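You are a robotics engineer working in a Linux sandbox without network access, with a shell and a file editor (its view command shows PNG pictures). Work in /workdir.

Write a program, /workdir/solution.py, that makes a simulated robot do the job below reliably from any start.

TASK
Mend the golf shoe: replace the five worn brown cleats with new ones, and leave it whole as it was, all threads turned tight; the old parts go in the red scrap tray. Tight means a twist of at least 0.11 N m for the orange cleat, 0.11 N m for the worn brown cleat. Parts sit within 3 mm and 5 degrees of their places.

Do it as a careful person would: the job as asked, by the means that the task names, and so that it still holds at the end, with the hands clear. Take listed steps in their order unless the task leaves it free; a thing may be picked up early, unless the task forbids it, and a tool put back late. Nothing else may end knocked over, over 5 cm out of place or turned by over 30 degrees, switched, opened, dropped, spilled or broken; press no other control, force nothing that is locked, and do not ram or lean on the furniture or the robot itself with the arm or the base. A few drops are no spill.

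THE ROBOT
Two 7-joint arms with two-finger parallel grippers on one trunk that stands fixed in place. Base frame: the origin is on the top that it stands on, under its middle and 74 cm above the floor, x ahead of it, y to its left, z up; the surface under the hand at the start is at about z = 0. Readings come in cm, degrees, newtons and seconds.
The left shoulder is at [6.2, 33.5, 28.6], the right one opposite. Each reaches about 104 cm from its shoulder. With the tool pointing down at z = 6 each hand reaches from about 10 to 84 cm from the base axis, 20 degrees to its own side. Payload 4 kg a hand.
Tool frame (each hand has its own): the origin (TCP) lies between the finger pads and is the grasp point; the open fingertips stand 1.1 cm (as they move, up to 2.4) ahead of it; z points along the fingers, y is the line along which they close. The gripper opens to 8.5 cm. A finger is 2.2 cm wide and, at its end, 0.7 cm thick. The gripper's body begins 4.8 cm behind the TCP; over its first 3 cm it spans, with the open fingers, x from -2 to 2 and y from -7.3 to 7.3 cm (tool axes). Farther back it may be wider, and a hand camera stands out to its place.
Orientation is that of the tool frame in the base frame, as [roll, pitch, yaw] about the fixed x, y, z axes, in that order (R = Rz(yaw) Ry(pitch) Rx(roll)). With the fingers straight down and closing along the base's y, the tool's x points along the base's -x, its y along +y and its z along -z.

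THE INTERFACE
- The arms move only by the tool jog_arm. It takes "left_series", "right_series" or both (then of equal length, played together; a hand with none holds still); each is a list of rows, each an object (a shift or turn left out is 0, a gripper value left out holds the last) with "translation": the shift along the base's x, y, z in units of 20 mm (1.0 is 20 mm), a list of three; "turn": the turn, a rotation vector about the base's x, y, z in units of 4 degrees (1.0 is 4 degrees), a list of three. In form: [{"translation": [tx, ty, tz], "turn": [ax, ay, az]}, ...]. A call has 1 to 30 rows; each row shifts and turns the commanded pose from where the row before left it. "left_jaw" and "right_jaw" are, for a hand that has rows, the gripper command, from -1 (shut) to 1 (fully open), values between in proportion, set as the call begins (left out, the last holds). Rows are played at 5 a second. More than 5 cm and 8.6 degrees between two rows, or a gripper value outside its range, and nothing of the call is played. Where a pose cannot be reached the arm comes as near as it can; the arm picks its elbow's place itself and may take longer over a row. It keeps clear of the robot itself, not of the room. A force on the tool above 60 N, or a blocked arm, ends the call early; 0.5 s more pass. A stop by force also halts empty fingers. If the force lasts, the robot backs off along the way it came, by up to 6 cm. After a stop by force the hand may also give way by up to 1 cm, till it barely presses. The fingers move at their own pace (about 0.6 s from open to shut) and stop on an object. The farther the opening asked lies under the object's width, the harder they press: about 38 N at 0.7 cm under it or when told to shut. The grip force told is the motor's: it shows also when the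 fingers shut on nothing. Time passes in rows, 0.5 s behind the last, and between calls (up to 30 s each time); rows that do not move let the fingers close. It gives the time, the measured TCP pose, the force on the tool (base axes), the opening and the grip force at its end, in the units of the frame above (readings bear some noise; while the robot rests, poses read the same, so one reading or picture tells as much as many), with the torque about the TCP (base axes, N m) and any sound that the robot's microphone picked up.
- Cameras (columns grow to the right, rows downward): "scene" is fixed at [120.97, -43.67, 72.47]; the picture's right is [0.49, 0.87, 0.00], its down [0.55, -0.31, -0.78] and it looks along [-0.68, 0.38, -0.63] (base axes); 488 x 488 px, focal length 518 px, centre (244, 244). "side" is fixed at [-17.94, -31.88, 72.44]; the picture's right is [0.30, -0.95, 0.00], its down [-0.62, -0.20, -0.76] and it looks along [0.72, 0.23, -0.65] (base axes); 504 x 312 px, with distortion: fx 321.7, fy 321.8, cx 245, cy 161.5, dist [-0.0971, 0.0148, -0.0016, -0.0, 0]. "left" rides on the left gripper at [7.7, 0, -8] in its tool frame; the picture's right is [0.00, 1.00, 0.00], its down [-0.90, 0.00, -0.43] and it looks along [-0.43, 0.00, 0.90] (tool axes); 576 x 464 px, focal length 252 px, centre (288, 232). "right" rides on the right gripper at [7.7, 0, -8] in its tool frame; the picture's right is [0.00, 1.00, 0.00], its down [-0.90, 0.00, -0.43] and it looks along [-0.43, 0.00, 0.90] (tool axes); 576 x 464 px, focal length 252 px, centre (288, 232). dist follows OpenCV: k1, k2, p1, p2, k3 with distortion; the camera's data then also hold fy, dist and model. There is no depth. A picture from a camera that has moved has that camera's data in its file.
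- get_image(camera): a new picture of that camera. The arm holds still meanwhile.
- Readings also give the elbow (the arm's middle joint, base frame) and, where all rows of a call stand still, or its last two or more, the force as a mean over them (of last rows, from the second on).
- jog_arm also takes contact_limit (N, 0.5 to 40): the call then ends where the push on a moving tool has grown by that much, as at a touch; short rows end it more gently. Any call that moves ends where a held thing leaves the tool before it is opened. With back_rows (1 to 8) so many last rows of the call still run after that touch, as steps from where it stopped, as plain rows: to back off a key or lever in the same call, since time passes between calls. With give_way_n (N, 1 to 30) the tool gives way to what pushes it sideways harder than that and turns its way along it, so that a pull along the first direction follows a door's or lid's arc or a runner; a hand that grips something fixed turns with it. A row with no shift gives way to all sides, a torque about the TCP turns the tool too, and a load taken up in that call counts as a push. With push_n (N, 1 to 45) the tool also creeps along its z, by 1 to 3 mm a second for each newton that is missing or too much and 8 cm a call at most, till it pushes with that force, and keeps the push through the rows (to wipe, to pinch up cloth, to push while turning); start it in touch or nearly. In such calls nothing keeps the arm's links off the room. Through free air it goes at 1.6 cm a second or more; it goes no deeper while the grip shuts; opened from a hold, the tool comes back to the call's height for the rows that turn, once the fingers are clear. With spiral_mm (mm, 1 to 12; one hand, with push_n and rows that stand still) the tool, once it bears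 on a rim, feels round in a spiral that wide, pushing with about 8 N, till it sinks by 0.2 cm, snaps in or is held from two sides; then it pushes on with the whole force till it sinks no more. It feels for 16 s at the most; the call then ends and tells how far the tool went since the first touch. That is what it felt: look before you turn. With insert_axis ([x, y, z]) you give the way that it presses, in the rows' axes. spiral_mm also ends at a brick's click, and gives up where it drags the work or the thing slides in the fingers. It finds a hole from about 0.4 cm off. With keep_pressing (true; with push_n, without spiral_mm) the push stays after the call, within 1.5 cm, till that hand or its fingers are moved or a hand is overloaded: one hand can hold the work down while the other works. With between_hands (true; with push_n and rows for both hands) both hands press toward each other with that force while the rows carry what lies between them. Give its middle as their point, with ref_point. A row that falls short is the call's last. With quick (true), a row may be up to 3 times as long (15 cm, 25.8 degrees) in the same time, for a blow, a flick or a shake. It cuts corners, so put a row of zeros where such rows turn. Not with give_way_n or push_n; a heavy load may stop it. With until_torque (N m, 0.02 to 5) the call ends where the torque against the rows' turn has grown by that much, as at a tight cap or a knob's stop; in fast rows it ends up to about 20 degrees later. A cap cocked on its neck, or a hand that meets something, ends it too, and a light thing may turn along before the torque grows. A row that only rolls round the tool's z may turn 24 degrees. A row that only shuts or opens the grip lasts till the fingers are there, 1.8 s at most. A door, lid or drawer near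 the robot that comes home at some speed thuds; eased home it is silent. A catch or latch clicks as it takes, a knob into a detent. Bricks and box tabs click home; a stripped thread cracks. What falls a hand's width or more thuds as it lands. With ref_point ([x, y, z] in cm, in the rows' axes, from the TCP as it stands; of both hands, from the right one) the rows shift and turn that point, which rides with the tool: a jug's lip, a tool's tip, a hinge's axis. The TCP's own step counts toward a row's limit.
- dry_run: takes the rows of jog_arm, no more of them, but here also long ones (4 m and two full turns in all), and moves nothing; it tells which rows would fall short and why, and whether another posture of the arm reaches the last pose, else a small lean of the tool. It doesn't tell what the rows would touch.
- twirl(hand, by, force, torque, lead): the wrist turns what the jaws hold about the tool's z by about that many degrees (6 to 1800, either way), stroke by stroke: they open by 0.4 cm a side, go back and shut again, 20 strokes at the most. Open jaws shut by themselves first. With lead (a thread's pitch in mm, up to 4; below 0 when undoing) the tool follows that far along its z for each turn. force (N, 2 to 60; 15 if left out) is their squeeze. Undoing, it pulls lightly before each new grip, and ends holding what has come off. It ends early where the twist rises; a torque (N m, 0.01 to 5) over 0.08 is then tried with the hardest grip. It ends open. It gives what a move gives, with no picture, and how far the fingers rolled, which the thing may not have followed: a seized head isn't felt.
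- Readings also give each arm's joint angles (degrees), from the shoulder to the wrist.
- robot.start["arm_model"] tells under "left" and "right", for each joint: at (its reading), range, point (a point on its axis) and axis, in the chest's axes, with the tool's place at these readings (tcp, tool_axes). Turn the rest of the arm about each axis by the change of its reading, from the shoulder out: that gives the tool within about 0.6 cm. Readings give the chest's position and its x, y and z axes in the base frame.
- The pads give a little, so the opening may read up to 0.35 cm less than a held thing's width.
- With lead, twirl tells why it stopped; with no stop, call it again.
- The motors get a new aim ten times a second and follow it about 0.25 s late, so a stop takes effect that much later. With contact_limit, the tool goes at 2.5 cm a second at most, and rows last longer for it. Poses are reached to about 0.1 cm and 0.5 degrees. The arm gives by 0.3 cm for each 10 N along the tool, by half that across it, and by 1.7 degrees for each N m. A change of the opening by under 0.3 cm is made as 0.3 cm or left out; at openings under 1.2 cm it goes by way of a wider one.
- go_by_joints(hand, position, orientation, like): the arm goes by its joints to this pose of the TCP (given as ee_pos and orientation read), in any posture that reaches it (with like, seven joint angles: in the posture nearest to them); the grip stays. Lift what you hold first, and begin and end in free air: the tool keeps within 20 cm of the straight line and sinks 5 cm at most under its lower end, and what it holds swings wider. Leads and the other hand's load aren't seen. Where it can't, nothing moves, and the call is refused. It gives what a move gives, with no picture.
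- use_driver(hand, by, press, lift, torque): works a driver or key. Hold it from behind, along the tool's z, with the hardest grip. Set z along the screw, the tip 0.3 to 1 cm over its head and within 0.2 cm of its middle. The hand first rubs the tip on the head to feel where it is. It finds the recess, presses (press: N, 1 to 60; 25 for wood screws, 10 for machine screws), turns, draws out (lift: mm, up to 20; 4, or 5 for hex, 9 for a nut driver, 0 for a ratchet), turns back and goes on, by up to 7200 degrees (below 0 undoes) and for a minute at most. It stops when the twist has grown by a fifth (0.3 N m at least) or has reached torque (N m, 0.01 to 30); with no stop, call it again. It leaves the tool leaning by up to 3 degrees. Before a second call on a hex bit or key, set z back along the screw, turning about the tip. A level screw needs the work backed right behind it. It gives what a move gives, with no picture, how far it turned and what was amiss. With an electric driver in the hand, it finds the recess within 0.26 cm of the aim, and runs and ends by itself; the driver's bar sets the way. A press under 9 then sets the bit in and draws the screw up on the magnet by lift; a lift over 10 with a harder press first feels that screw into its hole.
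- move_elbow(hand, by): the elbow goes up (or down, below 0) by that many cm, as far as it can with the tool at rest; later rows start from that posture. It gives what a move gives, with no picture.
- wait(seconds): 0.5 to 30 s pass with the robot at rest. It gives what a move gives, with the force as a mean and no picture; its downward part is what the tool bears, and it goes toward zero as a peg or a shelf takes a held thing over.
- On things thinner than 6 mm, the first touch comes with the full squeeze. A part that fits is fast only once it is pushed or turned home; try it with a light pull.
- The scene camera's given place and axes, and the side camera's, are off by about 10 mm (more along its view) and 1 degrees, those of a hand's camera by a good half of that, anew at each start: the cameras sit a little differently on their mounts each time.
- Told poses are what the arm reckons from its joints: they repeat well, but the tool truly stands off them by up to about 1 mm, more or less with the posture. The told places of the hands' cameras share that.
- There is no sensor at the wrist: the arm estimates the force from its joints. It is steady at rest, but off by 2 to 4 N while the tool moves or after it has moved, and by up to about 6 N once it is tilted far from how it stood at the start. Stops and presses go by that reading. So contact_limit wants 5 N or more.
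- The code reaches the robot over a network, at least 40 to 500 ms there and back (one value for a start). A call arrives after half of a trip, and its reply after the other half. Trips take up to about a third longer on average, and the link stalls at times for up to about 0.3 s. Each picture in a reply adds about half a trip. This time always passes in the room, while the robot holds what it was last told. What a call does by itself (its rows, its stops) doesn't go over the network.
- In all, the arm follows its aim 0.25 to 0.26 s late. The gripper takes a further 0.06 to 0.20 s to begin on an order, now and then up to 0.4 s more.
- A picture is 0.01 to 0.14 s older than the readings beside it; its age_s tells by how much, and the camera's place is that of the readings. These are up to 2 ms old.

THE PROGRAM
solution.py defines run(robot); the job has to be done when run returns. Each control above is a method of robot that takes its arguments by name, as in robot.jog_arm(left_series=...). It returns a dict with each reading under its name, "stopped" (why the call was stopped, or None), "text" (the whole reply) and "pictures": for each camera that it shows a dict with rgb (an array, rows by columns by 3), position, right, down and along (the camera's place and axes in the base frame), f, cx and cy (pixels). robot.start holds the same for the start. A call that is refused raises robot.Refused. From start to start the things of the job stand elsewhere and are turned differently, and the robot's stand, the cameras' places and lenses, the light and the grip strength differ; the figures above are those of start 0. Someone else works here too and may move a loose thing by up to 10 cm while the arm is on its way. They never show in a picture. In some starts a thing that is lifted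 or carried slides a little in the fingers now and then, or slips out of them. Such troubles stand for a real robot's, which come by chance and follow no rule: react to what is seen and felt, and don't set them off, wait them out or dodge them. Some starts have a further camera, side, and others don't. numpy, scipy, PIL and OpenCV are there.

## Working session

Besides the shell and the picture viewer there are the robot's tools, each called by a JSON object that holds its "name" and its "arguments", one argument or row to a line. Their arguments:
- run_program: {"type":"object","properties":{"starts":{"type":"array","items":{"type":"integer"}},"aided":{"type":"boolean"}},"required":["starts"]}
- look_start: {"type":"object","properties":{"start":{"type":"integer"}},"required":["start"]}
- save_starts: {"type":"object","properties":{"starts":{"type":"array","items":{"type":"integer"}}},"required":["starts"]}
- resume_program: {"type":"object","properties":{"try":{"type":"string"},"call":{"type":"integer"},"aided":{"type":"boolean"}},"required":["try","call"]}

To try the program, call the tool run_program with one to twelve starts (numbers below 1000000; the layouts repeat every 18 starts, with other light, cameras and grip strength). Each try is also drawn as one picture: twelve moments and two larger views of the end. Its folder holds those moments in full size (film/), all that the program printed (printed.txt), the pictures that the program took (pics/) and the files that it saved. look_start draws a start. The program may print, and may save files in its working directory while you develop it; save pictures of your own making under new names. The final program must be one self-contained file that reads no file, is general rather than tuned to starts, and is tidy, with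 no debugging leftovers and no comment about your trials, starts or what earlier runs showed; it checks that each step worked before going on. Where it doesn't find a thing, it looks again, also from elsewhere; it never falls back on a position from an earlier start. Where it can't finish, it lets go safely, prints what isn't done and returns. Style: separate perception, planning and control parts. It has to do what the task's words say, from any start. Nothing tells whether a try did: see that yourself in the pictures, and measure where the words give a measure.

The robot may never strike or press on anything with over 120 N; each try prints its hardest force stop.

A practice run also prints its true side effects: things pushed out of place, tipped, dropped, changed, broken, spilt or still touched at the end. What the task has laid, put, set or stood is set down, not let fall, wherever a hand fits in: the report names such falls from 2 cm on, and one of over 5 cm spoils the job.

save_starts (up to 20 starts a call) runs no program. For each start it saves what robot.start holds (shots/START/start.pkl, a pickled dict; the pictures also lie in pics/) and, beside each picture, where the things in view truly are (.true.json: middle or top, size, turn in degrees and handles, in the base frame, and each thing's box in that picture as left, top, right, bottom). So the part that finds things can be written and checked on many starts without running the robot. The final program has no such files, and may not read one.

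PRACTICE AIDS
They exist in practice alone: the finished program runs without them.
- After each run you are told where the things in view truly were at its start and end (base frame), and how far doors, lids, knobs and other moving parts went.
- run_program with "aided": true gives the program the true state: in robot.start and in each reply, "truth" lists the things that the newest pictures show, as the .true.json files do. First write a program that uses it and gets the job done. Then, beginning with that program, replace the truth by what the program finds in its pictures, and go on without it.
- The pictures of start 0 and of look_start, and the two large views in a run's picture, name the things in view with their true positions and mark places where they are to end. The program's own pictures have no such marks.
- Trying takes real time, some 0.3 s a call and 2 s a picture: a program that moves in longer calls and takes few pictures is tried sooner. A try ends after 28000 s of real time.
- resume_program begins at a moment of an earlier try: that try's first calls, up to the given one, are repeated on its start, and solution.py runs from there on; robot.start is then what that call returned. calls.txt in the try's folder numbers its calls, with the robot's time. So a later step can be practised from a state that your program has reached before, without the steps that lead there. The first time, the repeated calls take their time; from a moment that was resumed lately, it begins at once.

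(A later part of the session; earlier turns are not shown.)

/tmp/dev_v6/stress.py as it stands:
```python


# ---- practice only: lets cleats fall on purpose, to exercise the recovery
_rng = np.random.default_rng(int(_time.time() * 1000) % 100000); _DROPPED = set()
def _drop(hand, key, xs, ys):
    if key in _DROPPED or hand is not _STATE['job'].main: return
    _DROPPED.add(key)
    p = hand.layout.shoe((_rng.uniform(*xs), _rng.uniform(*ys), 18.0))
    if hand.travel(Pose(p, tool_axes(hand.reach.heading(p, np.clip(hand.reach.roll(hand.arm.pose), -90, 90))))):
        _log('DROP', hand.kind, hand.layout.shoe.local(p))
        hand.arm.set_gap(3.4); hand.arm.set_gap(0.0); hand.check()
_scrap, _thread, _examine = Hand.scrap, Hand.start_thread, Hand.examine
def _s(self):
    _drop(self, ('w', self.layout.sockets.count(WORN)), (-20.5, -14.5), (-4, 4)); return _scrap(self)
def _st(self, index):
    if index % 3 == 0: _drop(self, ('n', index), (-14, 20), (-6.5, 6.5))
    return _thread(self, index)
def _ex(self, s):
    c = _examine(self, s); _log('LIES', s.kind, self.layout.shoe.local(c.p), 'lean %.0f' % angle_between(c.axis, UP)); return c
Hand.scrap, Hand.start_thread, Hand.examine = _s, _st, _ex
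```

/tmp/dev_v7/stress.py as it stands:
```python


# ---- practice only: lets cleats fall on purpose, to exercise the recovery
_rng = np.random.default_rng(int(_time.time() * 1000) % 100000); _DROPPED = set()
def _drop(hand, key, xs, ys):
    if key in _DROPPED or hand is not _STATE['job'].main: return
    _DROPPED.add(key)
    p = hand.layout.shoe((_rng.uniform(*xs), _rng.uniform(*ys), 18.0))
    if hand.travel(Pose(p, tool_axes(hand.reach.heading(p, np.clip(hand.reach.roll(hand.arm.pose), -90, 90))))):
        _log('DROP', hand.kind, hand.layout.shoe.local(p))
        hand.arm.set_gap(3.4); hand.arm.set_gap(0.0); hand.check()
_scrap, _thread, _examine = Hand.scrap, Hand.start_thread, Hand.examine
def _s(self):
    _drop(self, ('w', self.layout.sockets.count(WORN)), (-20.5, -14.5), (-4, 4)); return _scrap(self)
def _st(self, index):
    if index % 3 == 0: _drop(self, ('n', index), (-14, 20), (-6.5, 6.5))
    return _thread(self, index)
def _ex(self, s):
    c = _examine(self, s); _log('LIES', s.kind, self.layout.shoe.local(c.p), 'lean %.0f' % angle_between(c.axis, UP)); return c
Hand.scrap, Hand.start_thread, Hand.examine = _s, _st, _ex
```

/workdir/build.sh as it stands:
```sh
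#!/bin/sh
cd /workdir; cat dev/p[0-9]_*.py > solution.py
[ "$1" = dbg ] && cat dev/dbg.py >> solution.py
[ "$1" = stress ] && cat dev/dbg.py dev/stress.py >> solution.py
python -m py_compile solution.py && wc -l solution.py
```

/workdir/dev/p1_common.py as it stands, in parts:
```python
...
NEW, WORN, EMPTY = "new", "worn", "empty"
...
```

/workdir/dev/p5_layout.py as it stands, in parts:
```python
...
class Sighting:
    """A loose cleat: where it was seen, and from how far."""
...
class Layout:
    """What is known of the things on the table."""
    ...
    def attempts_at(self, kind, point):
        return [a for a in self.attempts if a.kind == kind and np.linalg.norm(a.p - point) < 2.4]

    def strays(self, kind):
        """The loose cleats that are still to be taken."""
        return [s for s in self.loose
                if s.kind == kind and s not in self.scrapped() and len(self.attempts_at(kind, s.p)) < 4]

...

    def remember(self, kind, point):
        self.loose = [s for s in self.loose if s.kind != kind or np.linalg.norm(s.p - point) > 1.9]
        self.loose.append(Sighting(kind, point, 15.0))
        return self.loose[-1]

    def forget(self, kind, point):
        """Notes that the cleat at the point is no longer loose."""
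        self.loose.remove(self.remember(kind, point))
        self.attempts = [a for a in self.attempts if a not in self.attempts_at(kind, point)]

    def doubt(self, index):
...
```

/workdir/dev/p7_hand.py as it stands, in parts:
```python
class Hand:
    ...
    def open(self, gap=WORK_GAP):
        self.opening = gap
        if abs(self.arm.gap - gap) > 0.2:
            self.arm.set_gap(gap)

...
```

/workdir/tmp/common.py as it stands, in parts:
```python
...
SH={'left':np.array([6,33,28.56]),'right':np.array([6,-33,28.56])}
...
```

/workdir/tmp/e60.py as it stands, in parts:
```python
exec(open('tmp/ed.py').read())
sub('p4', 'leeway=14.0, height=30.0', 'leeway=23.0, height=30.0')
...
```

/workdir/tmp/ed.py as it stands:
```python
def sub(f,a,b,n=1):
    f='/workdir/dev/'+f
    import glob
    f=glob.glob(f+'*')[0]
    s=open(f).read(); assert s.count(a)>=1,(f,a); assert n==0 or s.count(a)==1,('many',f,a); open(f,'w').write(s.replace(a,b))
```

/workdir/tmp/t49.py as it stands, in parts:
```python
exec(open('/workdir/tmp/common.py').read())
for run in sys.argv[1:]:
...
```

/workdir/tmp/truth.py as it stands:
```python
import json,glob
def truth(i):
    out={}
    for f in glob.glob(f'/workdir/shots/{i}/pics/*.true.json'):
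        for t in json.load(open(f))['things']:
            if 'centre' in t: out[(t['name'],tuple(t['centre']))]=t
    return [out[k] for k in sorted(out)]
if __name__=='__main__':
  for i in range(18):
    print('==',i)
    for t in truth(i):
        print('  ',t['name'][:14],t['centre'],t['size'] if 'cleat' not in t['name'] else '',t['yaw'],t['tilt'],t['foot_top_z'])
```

{"name": "run_program", "arguments": {
  "starts": [1012,2,14,10,17,1009],
  "aided": true
}}

```text
start 1012: the program ran to its end; ended at 229 s after 133 calls; force stops 0; side effects: none; picture: runs/022_start1012/film.png
truly, at the start (base frame, cm): orange cleat middle [54.8, 5.2, 0.7], turned -171.0 degrees; orange cleat middle [75.8, -11.5, 0.7], turned -3.0 degrees; orange cleat middle [47.0, -6.6, 12.7], turned 0.0 degrees; orange cleat middle [60.7, -17.7, 2.0], turned -124.0 degrees; orange cleat middle [47.4, 5.4, 0.7], turned 143.0 degrees; orange cleat middle [85.7, -2.6, 0.7], turned -153.0 degrees; orange cleat middle [57.4, -3.5, 12.7], turned 0.0 degrees; worn brown cleat middle [33.8, -5.7, 12.7], turned 0.0 degrees; worn brown cleat middle [33.8, -1.3, 12.7], turned 0.0 degrees; worn brown cleat middle [47.0, -0.4, 12.7], turned 0.0 degrees; worn brown cleat middle [52.5, -6.7, 12.7], turned 0.0 degrees; worn brown cleat middle [52.5, -0.3, 12.7], turned 0.0 degrees; red scrap tray top [15.0, -3.5, 0.4], turned 0.0 degrees; leaflet middle [35.0, 22.9, 13.3], turned 7.0 degrees; white cleat holder middle [65.4, -13.7, 0.9], turned 14.0 degrees
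truly, at the end (base frame, cm): orange cleat middle [54.8, 5.2, 0.7], turned -171.0 degrees; orange cleat middle [75.8, -11.5, 0.7], turned -3.0 degrees; orange cleat middle [47.0, -6.6, 12.7], turned 0.0 degrees; orange cleat middle [60.7, -17.7, 2.0], turned -124.0 degrees; orange cleat middle [47.4, 5.4, 0.7], turned 143.0 degrees; orange cleat middle [85.7, -2.6, 0.7], turned -153.0 degrees; orange cleat middle [57.4, -3.5, 12.7], turned 0.0 degrees; worn brown cleat middle [35.5, -15.8, 0.7], turned -55.0 degrees; worn brown cleat middle [33.8, -1.3, 12.7], turned 0.0 degrees; worn brown cleat middle [47.0, -0.4, 12.7], turned 0.0 degrees; worn brown cleat middle [52.5, -6.7, 12.7], turned 0.0 degrees; worn brown cleat middle [52.5, -0.3, 12.7], turned 0.0 degrees; red scrap tray top [15.0, -3.5, 0.4], turned 0.0 degrees
Setback: the cleat has slipped out of the fingers
Stopping: ValueError('list.remove(x): x not in list')
Not done - worn cleats to take out: 4; empty sockets: 1; worn cleats not seen in the tray: 1
calls 133 pics 27 sim 229s real 258s cpu 39s

start 2: the program ran to its end; ended at 245 s after 137 calls; force stops 0; side effects: none; picture: runs/022_start2/film.png
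truly, at the start (base frame, cm): orange cleat middle [45.9, -12.9, 0.7], turned 134.0 degrees; orange cleat middle [81.9, 7.7, 0.7], turned -19.0 degrees; orange cleat middle [52.0, -6.6, 12.7], turned 0.0 degrees; orange cleat middle [72.3, -12.2, 0.7], turned -81.0 degrees; orange cleat middle [46.0, 4.2, 0.7], turned 145.0 degrees; orange cleat middle [67.6, -9.6, 0.7], turned -89.0 degrees; orange cleat middle [62.4, -3.5, 12.7], turned 0.0 degrees; worn brown cleat middle [38.8, -5.7, 12.7], turned 0.0 degrees; worn brown cleat middle [38.8, -1.3, 12.7], turned 0.0 degrees; worn brown cleat middle [52.0, -0.4, 12.7], turned 0.0 degrees; worn brown cleat middle [57.5, -6.7, 12.7], turned 0.0 degrees; worn brown cleat middle [57.5, -0.3, 12.7], turned 0.0 degrees; red scrap tray top [20.0, -3.5, 0.4], turned 0.0 degrees; leaflet middle [41.1, 21.0, 13.3], turned -4.0 degrees; red scrap tray middle [20.0, -3.5, 1.5], turned 0.0 degrees
truly, at the end (base frame, cm): orange cleat middle [45.9, -12.9, 0.7], turned 134.0 degrees; orange cleat middle [81.9, 7.7, 0.7], turned -19.0 degrees; orange cleat middle [52.0, -6.6, 12.7], turned 0.0 degrees; orange cleat middle [72.3, -12.2, 0.7], turned -81.0 degrees; orange cleat middle [46.0, 4.2, 0.7], turned 145.0 degrees; orange cleat middle [67.6, -9.6, 0.7], turned -89.0 degrees; orange cleat middle [62.4, -3.5, 12.7], turned 0.0 degrees; worn brown cleat middle [54.8, -22.4, 0.7], turned -47.0 degrees; worn brown cleat middle [38.8, -1.3, 12.7], turned 0.0 degrees; worn brown cleat middle [52.0, -0.4, 12.7], turned 0.0 degrees; worn brown cleat middle [57.5, -6.7, 12.7], turned 0.0 degrees; worn brown cleat middle [57.5, -0.3, 12.7], turned 0.0 degrees; red scrap tray top [20.0, -3.5, 0.4], turned 0.0 degrees
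Setback: the cleat has slipped out of the fingers
Stopping: ValueError('list.remove(x): x not in list')
Not done - worn cleats to take out: 4; empty sockets: 1; worn cleats not seen in the tray: 1
calls 137 pics 29 sim 245s real 280s cpu 45s

start 14: the program ran to its end; ended at 386 s after 162 calls; force stops 0; side effects: none; picture: runs/022_start14/film.png
truly, at the start (base frame, cm): orange cleat middle [59.9, -13.9, 0.7], turned 38.0 degrees; orange cleat middle [88.1, 0.2, 0.7], turned -37.0 degrees; orange cleat middle [52.0, -6.6, 12.7], turned 0.0 degrees; orange cleat middle [77.1, 7.4, 0.7], turned 3.0 degrees; orange cleat middle [73.2, -3.9, 0.7], turned -16.0 degrees; orange cleat middle [55.4, 7.6, 0.7], turned -152.0 degrees; orange cleat middle [62.4, -3.5, 12.7], turned 0.0 degrees; worn brown cleat middle [38.8, -5.7, 12.7], turned 0.0 degrees; worn brown cleat middle [38.8, -1.3, 12.7], turned 0.0 degrees; worn brown cleat middle [52.0, -0.4, 12.7], turned 0.0 degrees; worn brown cleat middle [57.5, -6.7, 12.7], turned 0.0 degrees; worn brown cleat middle [57.5, -0.3, 12.7], turned 0.0 degrees; red scrap tray top [20.0, -3.5, 0.4], turned 0.0 degrees; leaflet middle [55.9, 24.2, 13.3], turned -4.0 degrees; red scrap tray middle [20.0, -3.5, 1.5], turned 0.0 degrees
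truly, at the end (base frame, cm): orange cleat middle [59.9, -13.9, 0.7], turned 38.0 degrees; orange cleat middle [88.1, 0.2, 0.7], turned -37.0 degrees; orange cleat middle [52.0, -6.6, 12.7], turned 0.0 degrees; orange cleat middle [77.1, 7.4, 0.7], turned 3.0 degrees; orange cleat middle [73.2, -3.9, 0.7], turned -16.0 degrees; orange cleat middle [55.4, 7.6, 0.7], turned -152.0 degrees; orange cleat middle [62.4, -3.5, 12.7], turned 0.0 degrees; worn brown cleat middle [42.4, 8.0, 1.2], turned 59.0 degrees; worn brown cleat middle [38.8, -1.3, 12.7], turned 0.0 degrees; worn brown cleat middle [52.0, -0.4, 12.7], turned 0.0 degrees; worn brown cleat middle [57.5, -6.7, 12.7], turned 0.0 degrees; worn brown cleat middle [57.5, -0.3, 12.7], turned 0.0 degrees; red scrap tray top [20.0, -3.5, 0.4], turned 0.0 degrees
Setback: the cleat has slipped out of the fingers
Setback: the fingers did not close on the cleat
Stopping: ValueError('list.remove(x): x not in list')
Not done - worn cleats to take out: 4; empty sockets: 1; worn cleats not seen in the tray: 1
calls 161 pics 32 sim 386s real 399s cpu 83s

start 10: the program ran to its end; ended at 211 s after 119 calls; force stops 0; side effects: none; picture: runs/022_start10/film.png
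truly, at the start (base frame, cm): orange cleat middle [40.1, -42.5, 0.7], turned 134.0 degrees; orange cleat middle [26.5, -41.8, 0.7], turned 97.0 degrees; orange cleat middle [28.4, -27.0, 12.7], turned -90.0 degrees; orange cleat middle [21.0, -48.7, 0.7], turned 22.0 degrees; orange cleat middle [25.7, -18.0, 0.7], turned 108.0 degrees; orange cleat middle [19.7, -58.1, 0.7], turned 41.0 degrees; orange cleat middle [31.5, -37.4, 12.7], turned -90.0 degrees; worn brown cleat middle [29.3, -13.8, 12.7], turned -90.0 degrees; worn brown cleat middle [33.7, -13.8, 12.7], turned -90.0 degrees; worn brown cleat middle [34.6, -27.0, 12.7], turned -90.0 degrees; worn brown cleat middle [28.3, -32.5, 12.7], turned -90.0 degrees; worn brown cleat middle [34.7, -32.5, 12.7], turned -90.0 degrees; red scrap tray top [31.5, 5.0, 0.4], turned -90.0 degrees; leaflet middle [58.0, -23.9, 13.3], turned -101.0 degrees; white cleat holder middle [31.5, -53.0, 0.9], turned -90.0 degrees; red scrap tray middle [31.5, 5.0, 1.5], turned -90.0 degrees
truly, at the end (base frame, cm): orange cleat middle [40.1, -42.5, 0.7], turned 134.0 degrees; orange cleat middle [26.5, -41.8, 0.7], turned 97.0 degrees; orange cleat middle [28.4, -27.0, 12.7], turned -90.0 degrees; orange cleat middle [21.0, -48.7, 0.7], turned 22.0 degrees; orange cleat middle [25.7, -18.0, 0.7], turned 108.0 degrees; orange cleat middle [19.7, -58.1, 0.7], turned 41.0 degrees; orange cleat middle [31.5, -37.4, 12.7], turned -90.0 degrees; worn brown cleat middle [52.6, 12.7, 0.7], turned -106.0 degrees; worn brown cleat middle [33.7, -13.8, 12.7], turned -90.0 degrees; worn brown cleat middle [34.6, -27.0, 12.7], turned -90.0 degrees; worn brown cleat middle [28.3, -32.5, 12.7], turned -90.0 degrees; worn brown cleat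 middle [34.7, -32.5, 12.7], turned -90.0 degrees; red scrap tray top [31.5, 5.0, 0.4], turned -90.0 degrees; white cleat holder middle [31.5, -53.0, 0.9], turned -90.0 degrees
Setback: the cleat has slipped out of the fingers
Stopping: ValueError('list.remove(x): x not in list')
Not done - worn cleats to take out: 4; empty sockets: 1; worn cleats not seen in the tray: 1
calls 119 pics 24 sim 211s real 251s cpu 46s

start 17: the program ran to its end; ended at 264 s after 132 calls; force stops 0; side effects: none; picture: runs/022_start17/film.png
truly, at the start (base frame, cm): orange cleat middle [33.4, -1.6, 0.7], turned -51.0 degrees; orange cleat middle [7.8, 4.6, 0.7], turned -109.0 degrees; orange cleat middle [48.0, 6.6, 12.7], turned 180.0 degrees; orange cleat middle [44.8, 13.1, 0.7], turned 160.0 degrees; orange cleat middle [12.8, -3.5, 0.7], turned 99.0 degrees; orange cleat middle [43.3, -3.7, 0.7], turned -88.0 degrees; orange cleat middle [37.6, 3.5, 12.7], turned 180.0 degrees; worn brown cleat middle [61.2, 5.7, 12.7], turned 180.0 degrees; worn brown cleat middle [61.2, 1.3, 12.7], turned 180.0 degrees; worn brown cleat middle [48.0, 0.4, 12.7], turned 180.0 degrees; worn brown cleat middle [42.5, 6.7, 12.7], turned 180.0 degrees; worn brown cleat middle [42.5, 0.3, 12.7], turned 180.0 degrees; red scrap tray top [80.0, 3.5, 0.4], turned -180.0 degrees; leaflet middle [50.0, -28.2, 13.3], turned 174.0 degrees; white cleat holder middle [22.0, 3.5, 0.9], turned -180.0 degrees
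truly, at the end (base frame, cm): orange cleat middle [33.4, -1.6, 0.7], turned -51.0 degrees; orange cleat middle [7.8, 4.6, 0.7], turned -109.0 degrees; orange cleat middle [48.0, 6.6, 12.7], turned 180.0 degrees; orange cleat middle [49.9, 18.8, 0.7], turned 165.0 degrees; orange cleat middle [12.8, -3.5, 0.7], turned 99.0 degrees; orange cleat middle [43.3, -3.7, 0.7], turned -88.0 degrees; orange cleat middle [37.6, 3.5, 12.7], turned 180.0 degrees; worn brown cleat middle [75.3, 3.6, 1.1], turned 74.0 degrees; worn brown cleat middle [61.2, 1.3, 12.7], turned 180.0 degrees; worn brown cleat middle [48.0, 0.4, 12.7], turned 180.0 degrees; worn brown cleat middle [42.5, 6.7, 12.7], turned 180.0 degrees; worn brown cleat middle [42.5, 0.3, 12.7], turned 180.0 degrees; red scrap tray top [80.0, 3.5, 0.4], turned 180.0 degrees
Stopping: ValueError('list.remove(x): x not in list')
Not done - worn cleats to take out: 4; empty sockets: 1
calls 132 pics 26 sim 264s real 288s cpu 41s

start 1009: the program ran to its end; ended at 251 s after 122 calls; force stops 0; side effects: none; picture: runs/022_start1009/film.png
truly, at the start (base frame, cm): orange cleat middle [23.2, 8.9, 0.7], turned 125.0 degrees; orange cleat middle [23.2, 16.1, 0.7], turned 123.0 degrees; orange cleat middle [48.0, 6.6, 12.7], turned -180.0 degrees; orange cleat middle [32.0, -4.4, 0.7], turned -122.0 degrees; orange cleat middle [50.3, -8.0, 0.7], turned -50.0 degrees; orange cleat middle [32.5, 3.8, 0.7], turned 1.0 degrees; orange cleat middle [37.6, 3.5, 12.7], turned -180.0 degrees; worn brown cleat middle [61.2, 5.7, 12.7], turned -180.0 degrees; worn brown cleat middle [61.2, 1.3, 12.7], turned -180.0 degrees; worn brown cleat middle [48.0, 0.4, 12.7], turned -180.0 degrees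; worn brown cleat middle [42.5, 6.7, 12.7], turned -180.0 degrees; worn brown cleat middle [42.5, 0.3, 12.7], turned -180.0 degrees; red scrap tray top [80.0, 3.5, 0.4], turned -180.0 degrees; leaflet middle [59.7, -22.4, 13.3], turned 180.0 degrees; white cleat holder middle [19.0, 2.1, 0.9], turned 179.0 degrees
truly, at the end (base frame, cm): orange cleat middle [23.2, 8.9, 0.7], turned 125.0 degrees; orange cleat middle [23.2, 16.1, 0.7], turned 123.0 degrees; orange cleat middle [48.0, 6.6, 12.7], turned -180.0 degrees; orange cleat middle [32.0, -4.4, 0.7], turned -122.0 degrees; orange cleat middle [50.3, -8.0, 0.7], turned -50.0 degrees; orange cleat middle [32.5, 3.8, 0.7], turned 1.0 degrees; orange cleat middle [37.6, 3.5, 12.7], turned -180.0 degrees; worn brown cleat middle [65.0, 13.8, 0.7], turned 157.0 degrees; worn brown cleat middle [61.2, 1.3, 12.7], turned -180.0 degrees; worn brown cleat middle [48.0, 0.4, 12.7], turned -180.0 degrees; worn brown cleat middle [42.5, 6.7, 12.7], turned -180.0 degrees; worn brown cleat middle [42.5, 0.3, 12.7], turned -180.0 degrees; red scrap tray top [80.0, 3.5, 0.4], turned -180.0 degrees
Setback: the cleat has slipped out of the fingers
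Stopping: ValueError('list.remove(x): x not in list')
Not done - worn cleats to take out: 4; empty sockets: 1; worn cleats not seen in the tray: 1
calls 122 pics 24 sim 251s real 270s cpu 49s
```

```bash
cd /workdir && export OMP_NUM_THREADS=1 && cat > tmp/e61.py <<'EOF'
exec(open('tmp/ed.py').read())
sub('p5', '''    def remember(self, kind, point):
        self.loose = [s for s in self.loose if s.kind != kind or np.linalg.norm(s.p - point) > 1.9]
        self.loose.append(Sighting(kind, point, 15.0))
        return self.loose[-1]

    def forget(self, kind, point):
        """Notes that the cleat at the point is no longer loose."""
        self.loose.remove(self.remember(kind, point))
        self.attempts = [a for a in self.attempts if a not in self.attempts_at(kind, point)]
''', '''    def loose_but(self, kind, point):
        return [s for s in self.loose if s.kind != kind or np.linalg.norm(s.p - point) > 1.9]

    def remember(self, kind, point):
        self.loose = self.loose_but(kind, point) + [Sighting(kind, point, 15.0)]
        return self.loose[-1]

    def forget(self, kind, point):
        """Notes that the cleat at the point is no longer loose."""
        self.loose = self.loose_but(kind, point)
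        self.attempts = [a for a in self.attempts if a not in self.attempts_at(kind, point)]
''')
EOF
python tmp/e61.py; cat > tmp/t50.py <<'EOF'
exec(open('/workdir/tmp/common.py').read())
L=Layout(list(SH.values())); p=np.array([50.,0,0.5])
s=L.remember(NEW,p); L.remember(WORN,p+0.5); L.remember(NEW,p+0.3); print(L.loose)
for k in range(4): print(len(L.strays(NEW))); L.attempts.append(replace(s))
print(len(L.strays(NEW)),len(L.strays(WORN))); L.forget(NEW,p); print(L.loose,L.attempts)
EOF
python tmp/t50.py; ./build.sh stress
```

```text
[Sighting(kind='worn', p=array([50.5,  0.5,  1. ]), distance=15.0), Sighting(kind='new', p=array([50.3,  0.3,  0.8]), distance=15.0)]
1
1
1
1
0 1
[Sighting(kind='worn', p=array([50.5,  0.5,  1. ]), distance=15.0)] []
2102 solution.py
```

{"name": "run_program", "arguments": {
  "starts": [1012,2,14,10,17,1009],
  "aided": true
}}

```text
start 1012: the program ran to its end; ended at 411 s after 225 calls; force stops 0; side effects: none; picture: runs/023_start1012/film.png
truly, at the start (base frame, cm): orange cleat middle [54.8, 5.2, 0.7], turned -171.0 degrees; orange cleat middle [75.8, -11.5, 0.7], turned -3.0 degrees; orange cleat middle [47.0, -6.6, 12.7], turned 0.0 degrees; orange cleat middle [60.7, -17.7, 2.0], turned -124.0 degrees; orange cleat middle [47.4, 5.4, 0.7], turned 143.0 degrees; orange cleat middle [85.7, -2.6, 0.7], turned -153.0 degrees; orange cleat middle [57.4, -3.5, 12.7], turned 0.0 degrees; worn brown cleat middle [33.8, -5.7, 12.7], turned 0.0 degrees; worn brown cleat middle [33.8, -1.3, 12.7], turned 0.0 degrees; worn brown cleat middle [47.0, -0.4, 12.7], turned 0.0 degrees; worn brown cleat middle [52.5, -6.7, 12.7], turned 0.0 degrees; worn brown cleat middle [52.5, -0.3, 12.7], turned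 0.0 degrees; red scrap tray top [15.0, -3.5, 0.4], turned 0.0 degrees; leaflet middle [35.0, 22.9, 13.3], turned 7.0 degrees; white cleat holder middle [65.4, -13.7, 0.9], turned 14.0 degrees
truly, at the end (base frame, cm): orange cleat middle [54.8, 5.2, 0.7], turned -171.0 degrees; orange cleat middle [75.8, -11.5, 0.7], turned -3.0 degrees; orange cleat middle [47.0, -6.6, 12.7], turned 0.0 degrees; orange cleat middle [60.7, -17.7, 2.0], turned -124.0 degrees; orange cleat middle [47.4, 5.4, 0.7], turned 143.0 degrees; orange cleat middle [85.7, -2.6, 0.7], turned -153.0 degrees; orange cleat middle [57.4, -3.5, 12.7], turned 0.0 degrees; worn brown cleat middle [64.1, 14.3, 1.2], turned -16.0 degrees; worn brown cleat middle [33.8, -1.3, 12.7], turned 0.0 degrees; worn brown cleat middle [47.0, -0.4, 12.7], turned 0.0 degrees; worn brown cleat middle [52.5, -6.7, 12.7], turned 0.0 degrees; worn brown cleat middle [52.5, -0.3, 12.7], turned 0.0 degrees; red scrap tray top [15.0, -3.5, 0.4], turned 0.0 degrees
Setback: the cleat has slipped out of the fingers
Setback: there is no room to take the cleat
Setback: there is no room to take the cleat
Setback: no way to the tray
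Setback: no way to a bare place
Setback: no way to a bare place
Setback: no way to a bare place
Setback: no way to a bare place
Setback: no way to a bare place
Setback: no way to a bare place
Setback: no way to a bare place
Setback: no way to a bare place
Setback: no way to a bare place
Setback: no way to a bare place
Setback: no way to a bare place
Setback: no way to a bare place
Setback: no way to a bare place
Setback: no way to a bare place
Setback: no way to a bare place
Setback: no way to a bare place
Setback: no way to a bare place
Setback: no way to a bare place
Setback: no way to a bare place
Setback: no way to a bare place
Setback: no way to a bare place
Setback: no way to a bare place
Setback: no way to a bare place
Setback: no way to a bare place
Setback: no way to a bare place
Setback: no way to a bare place
Setback: no way to a bare place
Setback: no way to a bare place
Setback: no way to a bare place
Setback: no way to a bare place
Setback: no way to a bare place
Setback: no way to a bare place
Setback: no way to a bare place
Setback: no way to a bare place
Setback: no way to a bare place
Setback: no way to a bare place
Setback: no way to a bare place
Stopping: Unfinished('too many setbacks')
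Not done - worn cleats to take out: 4; empty sockets: 1; worn cleats not seen in the tray: 1
calls 225 pics 80 sim 411s real 492s cpu 143s

start 2: the program ran to its end; ended at 1792 s after 952 calls; force stops 0; side effects: none; picture: runs/023_start2/film.png
truly, at the start (base frame, cm): orange cleat middle [45.9, -12.9, 0.7], turned 134.0 degrees; orange cleat middle [81.9, 7.7, 0.7], turned -19.0 degrees; orange cleat middle [52.0, -6.6, 12.7], turned 0.0 degrees; orange cleat middle [72.3, -12.2, 0.7], turned -81.0 degrees; orange cleat middle [46.0, 4.2, 0.7], turned 145.0 degrees; orange cleat middle [67.6, -9.6, 0.7], turned -89.0 degrees; orange cleat middle [62.4, -3.5, 12.7], turned 0.0 degrees; worn brown cleat middle [38.8, -5.7, 12.7], turned 0.0 degrees; worn brown cleat middle [38.8, -1.3, 12.7], turned 0.0 degrees; worn brown cleat middle [52.0, -0.4, 12.7], turned 0.0 degrees; worn brown cleat middle [57.5, -6.7, 12.7], turned 0.0 degrees; worn brown cleat middle [57.5, -0.3, 12.7], turned 0.0 degrees; red scrap tray top [20.0, -3.5, 0.4], turned 0.0 degrees; leaflet middle [41.1, 21.0, 13.3], turned -4.0 degrees; red scrap tray middle [20.0, -3.5, 1.5], turned 0.0 degrees
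truly, at the end (base frame, cm): orange cleat middle [38.8, -5.7, 12.7], turned 70.0 degrees; orange cleat middle [57.5, -0.3, 12.7], turned -176.0 degrees; orange cleat middle [52.0, -6.6, 12.7], turned 0.0 degrees; orange cleat middle [52.0, -0.4, 12.7], turned -174.0 degrees; orange cleat middle [57.5, -6.7, 12.7], turned -124.0 degrees; orange cleat middle [38.8, -1.3, 12.7], turned 134.0 degrees; orange cleat middle [62.4, -3.5, 12.7], turned 0.0 degrees; worn brown cleat middle [15.9, -6.1, 1.1], turned -135.0 degrees; worn brown cleat middle [24.3, -3.4, 1.1], turned -166.0 degrees; worn brown cleat middle [20.1, -1.3, 1.1], turned -164.0 degrees; worn brown cleat middle [19.6, -6.3, 1.6], turned -149.0 degrees; worn brown cleat middle [16.0, -1.2, 1.1], turned -16.0 degrees; red scrap tray top [20.0, -3.5, 0.4], turned 0.0 degrees
Setback: the cleat has slipped out of the fingers
Setback: the fingers did not close on the cleat
Setback: the cleat has slipped out of the fingers
Setback: the cleat has slipped out of the fingers
Setback: the cleat has slipped out of the fingers
Setback: the cleat has slipped out of the fingers
Setback: the cleat has slipped out of the fingers
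Setback: the cleat has slipped out of the fingers
Setback: the cleat has slipped out of the fingers
Done: all cleats are new and tight, the worn ones are in the tray.
calls 952 pics 173 sim 1792s real 1605s cpu 174s

start 14: the program ran to its end; ended at 1654 s after 946 calls; force stops 0; side effects: cleat worn on the floor; cleat worn was dropped, not set down; picture: runs/023_start14/film.png
truly, at the start (base frame, cm): orange cleat middle [59.9, -13.9, 0.7], turned 38.0 degrees; orange cleat middle [88.1, 0.2, 0.7], turned -37.0 degrees; orange cleat middle [52.0, -6.6, 12.7], turned 0.0 degrees; orange cleat middle [77.1, 7.4, 0.7], turned 3.0 degrees; orange cleat middle [73.2, -3.9, 0.7], turned -16.0 degrees; orange cleat middle [55.4, 7.6, 0.7], turned -152.0 degrees; orange cleat middle [62.4, -3.5, 12.7], turned 0.0 degrees; worn brown cleat middle [38.8, -5.7, 12.7], turned 0.0 degrees; worn brown cleat middle [38.8, -1.3, 12.7], turned 0.0 degrees; worn brown cleat middle [52.0, -0.4, 12.7], turned 0.0 degrees; worn brown cleat middle [57.5, -6.7, 12.7], turned 0.0 degrees; worn brown cleat middle [57.5, -0.3, 12.7], turned 0.0 degrees; red scrap tray top [20.0, -3.5, 0.4], turned 0.0 degrees; leaflet middle [55.9, 24.2, 13.3], turned -4.0 degrees; red scrap tray middle [20.0, -3.5, 1.5], turned 0.0 degrees
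truly, at the end (base frame, cm): orange cleat middle [52.0, -0.4, 12.7], turned 133.0 degrees; orange cleat middle [57.5, -0.3, 12.7], turned 148.0 degrees; orange cleat middle [52.0, -6.6, 12.7], turned 0.0 degrees; orange cleat middle [57.5, -6.7, 12.7], turned 148.0 degrees; orange cleat middle [38.8, -5.7, 12.7], turned 28.0 degrees; orange cleat middle [38.8, -1.3, 12.7], turned -75.0 degrees; orange cleat middle [62.4, -3.5, 12.7], turned 0.0 degrees; worn brown cleat middle [26.1, -85.9, -73.3], turned -175.0 degrees; worn brown cleat middle [24.9, -3.7, 1.1], turned 6.0 degrees; worn brown cleat middle [18.8, -2.4, 1.1], turned -156.0 degrees; worn brown cleat middle [22.8, -0.9, 1.1], turned -171.0 degrees; worn brown cleat middle [14.9, -5.8, 1.1], turned 25.0 degrees; red scrap tray top [20.0, -3.5, 0.4], turned 0.0 degrees
Setback: the cleat has slipped out of the fingers
Setback: the cleat has slipped out of the fingers
Setback: the cleat has slipped out of the fingers
Setback: the cleat has slipped out of the fingers
Setback: the cleat has slipped out of the fingers
Setback: the cleat has slipped out of the fingers
Setback: the cleat has slipped out of the fingers
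Setback: the cleat has slipped out of the fingers
Not done - worn cleats not seen in the tray: 1
calls 946 pics 185 sim 1654s real 1484s cpu 161s

start 10: the program ran to its end; ended at 1244 s after 656 calls; force stops 0; side effects: cleat worn was dropped, not set down; picture: runs/023_start10/film.png
truly, at the start (base frame, cm): orange cleat middle [40.1, -42.5, 0.7], turned 134.0 degrees; orange cleat middle [26.5, -41.8, 0.7], turned 97.0 degrees; orange cleat middle [28.4, -27.0, 12.7], turned -90.0 degrees; orange cleat middle [21.0, -48.7, 0.7], turned 22.0 degrees; orange cleat middle [25.7, -18.0, 0.7], turned 108.0 degrees; orange cleat middle [19.7, -58.1, 0.7], turned 41.0 degrees; orange cleat middle [31.5, -37.4, 12.7], turned -90.0 degrees; worn brown cleat middle [29.3, -13.8, 12.7], turned -90.0 degrees; worn brown cleat middle [33.7, -13.8, 12.7], turned -90.0 degrees; worn brown cleat middle [34.6, -27.0, 12.7], turned -90.0 degrees; worn brown cleat middle [28.3, -32.5, 12.7], turned -90.0 degrees; worn brown cleat middle [34.7, -32.5, 12.7], turned -90.0 degrees; red scrap tray top [31.5, 5.0, 0.4], turned -90.0 degrees; leaflet middle [58.0, -23.9, 13.3], turned -101.0 degrees; white cleat holder middle [31.5, -53.0, 0.9], turned -90.0 degrees; red scrap tray middle [31.5, 5.0, 1.5], turned -90.0 degrees
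truly, at the end (base frame, cm): orange cleat middle [40.1, -42.5, 0.7], turned 134.0 degrees; orange cleat middle [29.3, -13.8, 12.7], turned 43.0 degrees; orange cleat middle [28.4, -27.0, 12.7], turned -90.0 degrees; orange cleat middle [21.0, -48.7, 0.7], turned 22.0 degrees; orange cleat middle [27.9, -39.5, 0.7], turned 9.0 degrees; orange cleat middle [19.7, -58.1, 0.7], turned 41.0 degrees; orange cleat middle [31.5, -37.4, 12.7], turned -90.0 degrees; worn brown cleat middle [33.9, 0.8, 1.1], turned 74.0 degrees; worn brown cleat middle [7.0, -2.1, 1.2], turned 172.0 degrees; worn brown cleat middle [34.6, -27.0, 12.7], turned -90.0 degrees; worn brown cleat middle [28.3, -32.5, 12.7], turned -90.0 degrees; worn brown cleat middle [34.7, -32.5, 12.7], turned -90.0 degrees; red scrap tray top [31.5, 5.0, 0.4], turned -90.0 degrees; white cleat holder middle [31.5, -53.0, 0.9], turned -90.0 degrees
pped out of the fingers
Setback: the cleat has slipped out of the fingers
Setback: the cleat could not be made out where it was seen
Setback: the cleat could not be made out where it was seen
Setback: the cleat could not be made out where it was seen
Setback: the cleat could not be made out where it was seen
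Setback: the cleat could not be made out where it was seen
Setback: the cleat could not be made out where it was seen
Setback: the cleat could not be made out where it was seen
Setback: the cleat could not be made out where it was seen
Setback: the cleat could not be made out where it was seen
Setback: the cleat could not be made out where it was seen
Setback: the cleat could not be made out where it was seen
Setback: the cleat could not be made out where it was seen
Setback: the cleat could not be made out where it was seen
Setback: the cleat could not be made out where it was seen
Setback: the cleat could not be made out where it was seen
Setback: the cleat could not be made out where it was seen
Setback: the cleat could not be made out where it was seen
Setback: the cleat could not be made out where it was seen
Setback: the cleat could not be made out where it was seen
Setback: the cleat could not be made out where it was seen
Setback: the cleat could not be made out where it was seen
Setback: the cleat could not be made out where it was seen
Setback: the cleat could not be made out where it was seen
Setback: the cleat could not be made out where it was seen
Setback: the cleat could not be made out where it was seen
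Setback: the cleat could not be made out where it was seen
Setback: the cleat could not be made out where it was seen
Setback: the cleat could not be made out where it was seen
Setback: the cleat could not be made out where it was seen
Setback: the cleat could not be made out where it was seen
Setback: the cleat could not be made out where it was seen
Setback: the cleat could not be made out where it was seen
Setback: the cleat could not be made out where it was seen
Setback: the cleat could not be made out where it was seen
Setback: the cleat could not be made out where it was seen
Setback: the cleat could not be made out where it was seen
Setback: the cleat could not be made out where it was seen
Setback: the cleat could not be made out where it was seen
Stopping: Unfinished('too many setbacks')
Not done - worn cleats to take out: 3; empty sockets: 1; worn cleats not seen in the tray: 1
calls 656 pics 185 sim 1244s real 1136s cpu 185s

start 17: the program ran to its end; ended at 1918 s after 933 calls; force stops 0; side effects: cleat worn was dropped, not set down; picture: runs/023_start17/film.png
truly, at the start (base frame, cm): orange cleat middle [33.4, -1.6, 0.7], turned -51.0 degrees; orange cleat middle [7.8, 4.6, 0.7], turned -109.0 degrees; orange cleat middle [48.0, 6.6, 12.7], turned 180.0 degrees; orange cleat middle [44.8, 13.1, 0.7], turned 160.0 degrees; orange cleat middle [12.8, -3.5, 0.7], turned 99.0 degrees; orange cleat middle [43.3, -3.7, 0.7], turned -88.0 degrees; orange cleat middle [37.6, 3.5, 12.7], turned 180.0 degrees; worn brown cleat middle [61.2, 5.7, 12.7], turned 180.0 degrees; worn brown cleat middle [61.2, 1.3, 12.7], turned 180.0 degrees; worn brown cleat middle [48.0, 0.4, 12.7], turned 180.0 degrees; worn brown cleat middle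 [42.5, 6.7, 12.7], turned 180.0 degrees; worn brown cleat middle [42.5, 0.3, 12.7], turned 180.0 degrees; red scrap tray top [80.0, 3.5, 0.4], turned -180.0 degrees; leaflet middle [50.0, -28.2, 13.3], turned 174.0 degrees; white cleat holder middle [22.0, 3.5, 0.9], turned -180.0 degrees
truly, at the end (base frame, cm): orange cleat middle [61.2, 1.3, 12.7], turned -126.0 degrees; orange cleat middle [42.5, 6.7, 12.7], turned 24.0 degrees; orange cleat middle [48.0, 6.6, 12.7], turned 180.0 degrees; orange cleat middle [37.3, 3.5, 14.1], turned 114.0 degrees; orange cleat middle [48.0, 0.4, 12.7], turned 101.0 degrees; orange cleat middle [61.2, 5.7, 12.7], turned 153.0 degrees; orange cleat middle [37.6, 3.5, 12.7], turned 180.0 degrees; worn brown cleat middle [78.6, 4.1, 1.1], turned -63.0 degrees; worn brown cleat middle [83.4, 5.8, 1.1], turned 29.0 degrees; worn brown cleat middle [76.6, 5.6, 1.1], turned -104.0 degrees; worn brown cleat middle [65.1, 5.6, 0.7], turned -30.0 degrees; worn brown cleat middle [82.0, 1.0, 1.1], turned 71.0 degrees; red scrap tray top [80.3, 3.4, 0.4], turned 180.0 degrees
Setback: the cleat has slipped out of the fingers
Setback: the cleat has moved
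Setback: the cleat has slipped out of the fingers
Setback: the cleat has slipped out of the fingers
Setback: the cleat has slipped out of the fingers
Setback: the fingers did not close on the cleat
Setback: the fingers did not close on the cleat
Setback: the cleat has slipped out of the fingers
Setback: the cleat has slipped out of the fingers
Setback: the cleat has slipped out of the fingers
Setback: the fingers did not close on the cleat
Stopping: Unfinished('no further new cleat was found')
Not done - empty sockets: 1; worn cleats not seen in the tray: 1
calls 933 pics 186 sim 1918s real 1687s cpu 206s

start 1009: the program ran to its end; ended at 2294 s after 1075 calls; force stops 0; side effects: none; picture: runs/023_start1009/film.png
truly, at the start (base frame, cm): orange cleat middle [23.2, 8.9, 0.7], turned 125.0 degrees; orange cleat middle [23.2, 16.1, 0.7], turned 123.0 degrees; orange cleat middle [48.0, 6.6, 12.7], turned -180.0 degrees; orange cleat middle [32.0, -4.4, 0.7], turned -122.0 degrees; orange cleat middle [50.3, -8.0, 0.7], turned -50.0 degrees; orange cleat middle [32.5, 3.8, 0.7], turned 1.0 degrees; orange cleat middle [37.6, 3.5, 12.7], turned -180.0 degrees; worn brown cleat middle [61.2, 5.7, 12.7], turned -180.0 degrees; worn brown cleat middle [61.2, 1.3, 12.7], turned -180.0 degrees; worn brown cleat middle [48.0, 0.4, 12.7], turned -180.0 degrees; worn brown cleat middle [42.5, 6.7, 12.7], turned -180.0 degrees; worn brown cleat middle [42.5, 0.3, 12.7], turned -180.0 degrees; red scrap tray top [80.0, 3.5, 0.4], turned -180.0 degrees; leaflet middle [59.7, -22.4, 13.3], turned 180.0 degrees; white cleat holder middle [19.0, 2.1, 0.9], turned 179.0 degrees
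truly, at the end (base frame, cm): orange cleat middle [42.5, 6.7, 12.7], turned -13.0 degrees; orange cleat middle [42.5, 0.3, 12.7], turned -72.0 degrees; orange cleat middle [48.0, 6.6, 12.7], turned -180.0 degrees; orange cleat middle [48.0, 0.4, 12.7], turned 22.0 degrees; orange cleat middle [61.2, 5.7, 12.7], turned -133.0 degrees; orange cleat middle [61.2, 1.3, 12.7], turned -76.0 degrees; orange cleat middle [37.6, 3.5, 12.7], turned -180.0 degrees; worn brown cleat middle [74.9, 3.0, 1.1], turned -1.0 degrees; worn brown cleat middle [80.4, 1.7, 1.6], turned 92.0 degrees; worn brown cleat middle [77.7, 5.8, 1.1], turned 42.0 degrees; worn brown cleat middle [82.4, 4.1, 1.6], turned -119.0 degrees; worn brown cleat middle [78.9, 1.3, 1.8], turned 47.0 degrees; red scrap tray top [79.9, 3.2, 0.4], turned 179.0 degrees
Setback: the cleat has slipped out of the fingers
Setback: the fingers did not close on the cleat
Setback: the fingers did not close on the cleat
Setback: the cleat could not be made out where it was seen
Setback: the cleat could not be made out where it was seen
Setback: the cleat could not be made out where it was seen
Setback: the cleat could not be made out where it was seen
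Setback: the cleat could not be made out where it was seen
Setback: the cleat has slipped out of the fingers
Setback: the cleat has slipped out of the fingers
Setback: the cleat has slipped out of the fingers
Setback: the cleat has slipped out of the fingers
Setback: the cleat has slipped out of the fingers
Setback: the tray is not where it was
Setback: the cleat has slipped out of the fingers
Setback: the fingers met something on their way to the cleat
Setback: no way to the cleat
Not done - worn cleats not seen in the tray: 1
calls 1075 pics 226 sim 2294s real 2086s cpu 338s
```

```bash
cd /workdir && grep -n "DROP" -A70 runs/023_start1012/debug.txt | cut -c1-230 | head -110
```

```text
81:  93   156s DROP worn [-16.35  -3.54  18.  ]
82-  95   160s > recover 
83-  96   161s   > back_off 21.87
84-  97   171s   > unwind <[35.58  0.93 39.57] ax[ 0.  0. -1.] y49>
85-  99   178s   pic 17 [35.6   0.92 39.55] gap 3.2 []
86- 102   181s   pic 18 [ 24.9  -10.1   26.05] gap 3.2 []
87- 105   183s   pic 19 [40.41 -5.15 30.6 ] gap 3.2 []
88- 105   183s > fetch worn
89- 105   183s   > search worn
90- 109   187s     pic 20 [24.27 -9.33 20.92] gap 3.6 []
91- 112   190s     pic 21 [30.61  1.31 21.31] gap 3.6 []
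92- 115   193s     pic 22 [ 21.81 -10.3   20.96] gap 3.6 []
93- 118   196s     pic 23 [ 19.39 -13.75  20.94] gap 3.6 []
94- 118   196s   < search  -> True [2.2]
95- 118   196s > fetch worn
96- 118   196s   > examine S(worn [27.43 -4.12  0.9 ])
97- 121   200s     pic 24 [22.66 -5.8  15.46] gap 3.6 []
98- 124   202s     pic 25 [23.43 -5.55 14.57] gap 3.6 []
99- 124   202s     < find_cleat [27.43 -4.12  0.9 ] worn -> (<[28.44 -3.71 -0.81] ax[-0.  0. -1.] y-91> 0.99) [0.8]
100- 124   202s   < examine  -> <[28.44 -3.71 -0.81] ax[-0.  0. -1.] y-91> [2.0]
101- 124   202s   LIES worn [-16.48  -0.08  -0.9 ] lean 180
102- 124   202s ! fetch Trouble('there is no room to take the cleat')
103- 124   202s > recover 
104- 125   202s   pic 26 [23.41 -5.54 14.6 ] gap 3.6 []
105- 125   202s > fetch worn
106- 125   202s   > examine S(worn [27.43 -4.12  0.9 ])
107- 128   223s     pic 27 [22.66 -5.87 15.6 ] gap 3.6 []
108- 131   225s     pic 28 [23.43 -5.59 14.53] gap 3.6 []
109- 131   225s     < find_cleat [27.43 -4.12  0.9 ] worn -> (<[28.48 -3.68 -0.84] ax[ 0. -0. -1.] y-92> 0.99) [0.7]
110- 131   225s   < examine  -> <[28.48 -3.68 -0.84] ax[ 0. -0. -1.] y-92> [1.8]
111- 131   225s   LIES worn [-16.45  -0.05  -0.93] lean 180
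112- 131   225s ! fetch Trouble('there is no room to take the cleat')
113- 131   225s > recover 
114- 132   225s   pic 29 [23.41 -5.6  14.57] gap 3.6 []
115- 132   225s > fetch worn
116- 132   225s   > park 
117- 135   251s   > study_sole 
118- 138   256s     pic 30 [47.41  0.53 32.59] gap 3.6 []
119- 141   259s     pic 31 [47.1  -6.91 22.69] gap 3.55 []
120- 145   266s     pic 32 [56.21  5.56 20.07] gap 3.55 []
121- 148   270s     pic 33 [36.92 -3.33 22.97] gap 3.6 []
122- 152   278s     pic 34 [49.38 -4.12 29.18] gap 3.55 []
123- 155   284s     pic 35 [50.82 -1.62 20.79] gap 3.55 []
124- 155   284s     < calibrate <[44.93 -3.62  0.09] ax[0. 0. 1.] y0> -> (<[44.91 -3.41  0.05] ax[0. 0. 1.] y-0> 0.33) [0.6]
125- 155   284s     < calibrate <[44.91 -3.41  0.05] ax[0. 0. 1.] y-0> -> (<[44.91 -3.42  0.07] ax[0. 0. 1.] y-0> 0.31) [0.7]
126- 155   284s   < study_sole  -> . [2.5]
127- 155   284s   > examine S(worn [27.43 -4.12  0.9 ])
128- 160   300s     pic 36 [22.44 -4.09 15.88] gap 3.6 []
129- 163   302s     pic 37 [23.32 -5.41 14.5 ] gap 3.55 []
130- 163   302s     < find_cleat [27.43 -3.87  0.9 ] worn -> (<[27.8  -3.83  0.25] ax[ 0.  0. -1.] y-91> 0.99) [0.6]
131- 163   302s   < examine  -> <[27.62 -3.86  0.52] ax[ 0.  0. -1.] y-91> [2.0]
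132- 163   302s   LIES worn [-17.29  -0.49   0.45] lean 180
133- 163   302s   > pick <[27.62 -3.86  0.52] ax[ 0.  0. -1.] y-91> worn 3.20
134- 167   327s       pic 38 [25.9  -6.97  6.24] gap 3.16 []
135- 167   327s       < find_again <[27.62 -3.86  0.52] ax[ 0.  0. -1.] y-91> worn -> (<[27.69 -3.87  0.51] ax[-0.02 -0.01 -1.  ] y-150> 0.97) [0.0]
136- 167   327s     < aim <[27.62 -3.86  0.52] ax[ 0.  0. -1.] y-91> worn -> [ 0.07 -0.01 -0.  ] [0.1]
137- 169   332s     feel [27.23 -4.67  3.01] short 0.18 F [-2.2 -1.2  2.5]
138- 169   332s     > take <[27.69 -3.87  0.52] ax[ 0.  0. -1.] y-91> worn <[27.33 -4.5   2.78] ax[ 0.32  0.56 -0.77] y-120>
139- 170   332s         pic 39 [27.09 -4.78  3.  ] gap 3.2 []
140- 170   332s         < find_again <[27.69 -3.87  0.52] ax[ 0.  0. -1.] y-91> worn -> (<[27.71 -3.86  0.5 ] ax[-0.02  0.   -1.  ] y-87> 0.94) [0.0]
141- 170   332s       < aim <[27.69 -3.87  0.52] ax[ 0.  0. -1.] y-91> worn -> [ 0.02  0.02 -0.  ] [0.1]
142- 171   334s       feel [27.35 -4.48  2.78] short 0.20 F [-3.3 -1.5  3.3]
143- 172   336s       < grip 0.00 -> True [0.0]
144- 174   339s > scrap 
145- 174   339s   travel left <[11.26 -5.55  7.81] ax[ 0.  0. -1.] y-150> False [25.98 -7.    7.82] [86.2 55.4 11.5 77.1 17.3 78.9 34.9]
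146- 174   339s   travel left <[18.34 -5.51  7.81] ax[ 0.  0. -1.] y-30> False [25.98 -7.    7.82] [86.2 55.4 11.5 77.1 17.3 78.9 34.9]
147- 174   339s   travel left <[18.32 -1.47  7.81] ax[ 0.  0. -1.] y30> False [25.98 -7.    7.82] [86.2 55.4 11.5 77.1 17.3 78.9 34.9]
148- 174   339s   travel left <[19.75 -3.48  7.81] ax[ 0.  0. -1.] y-180> False [25.98 -7.    7.82] [86.2 55.4 11.5 77.1 17.3 78.9 34.9]
149- 174   339s   travel left <[18.33 -3.11  7.81] ax[ 0.  0. -1.] y-30> False [25.98 -7.    7.82] [86.2 55.4 11.5 77.1 17.3 78.9 34.9]
150- 174   339s ! scrap Trouble('no way to the tray')
151- 174   339s > recover 
```

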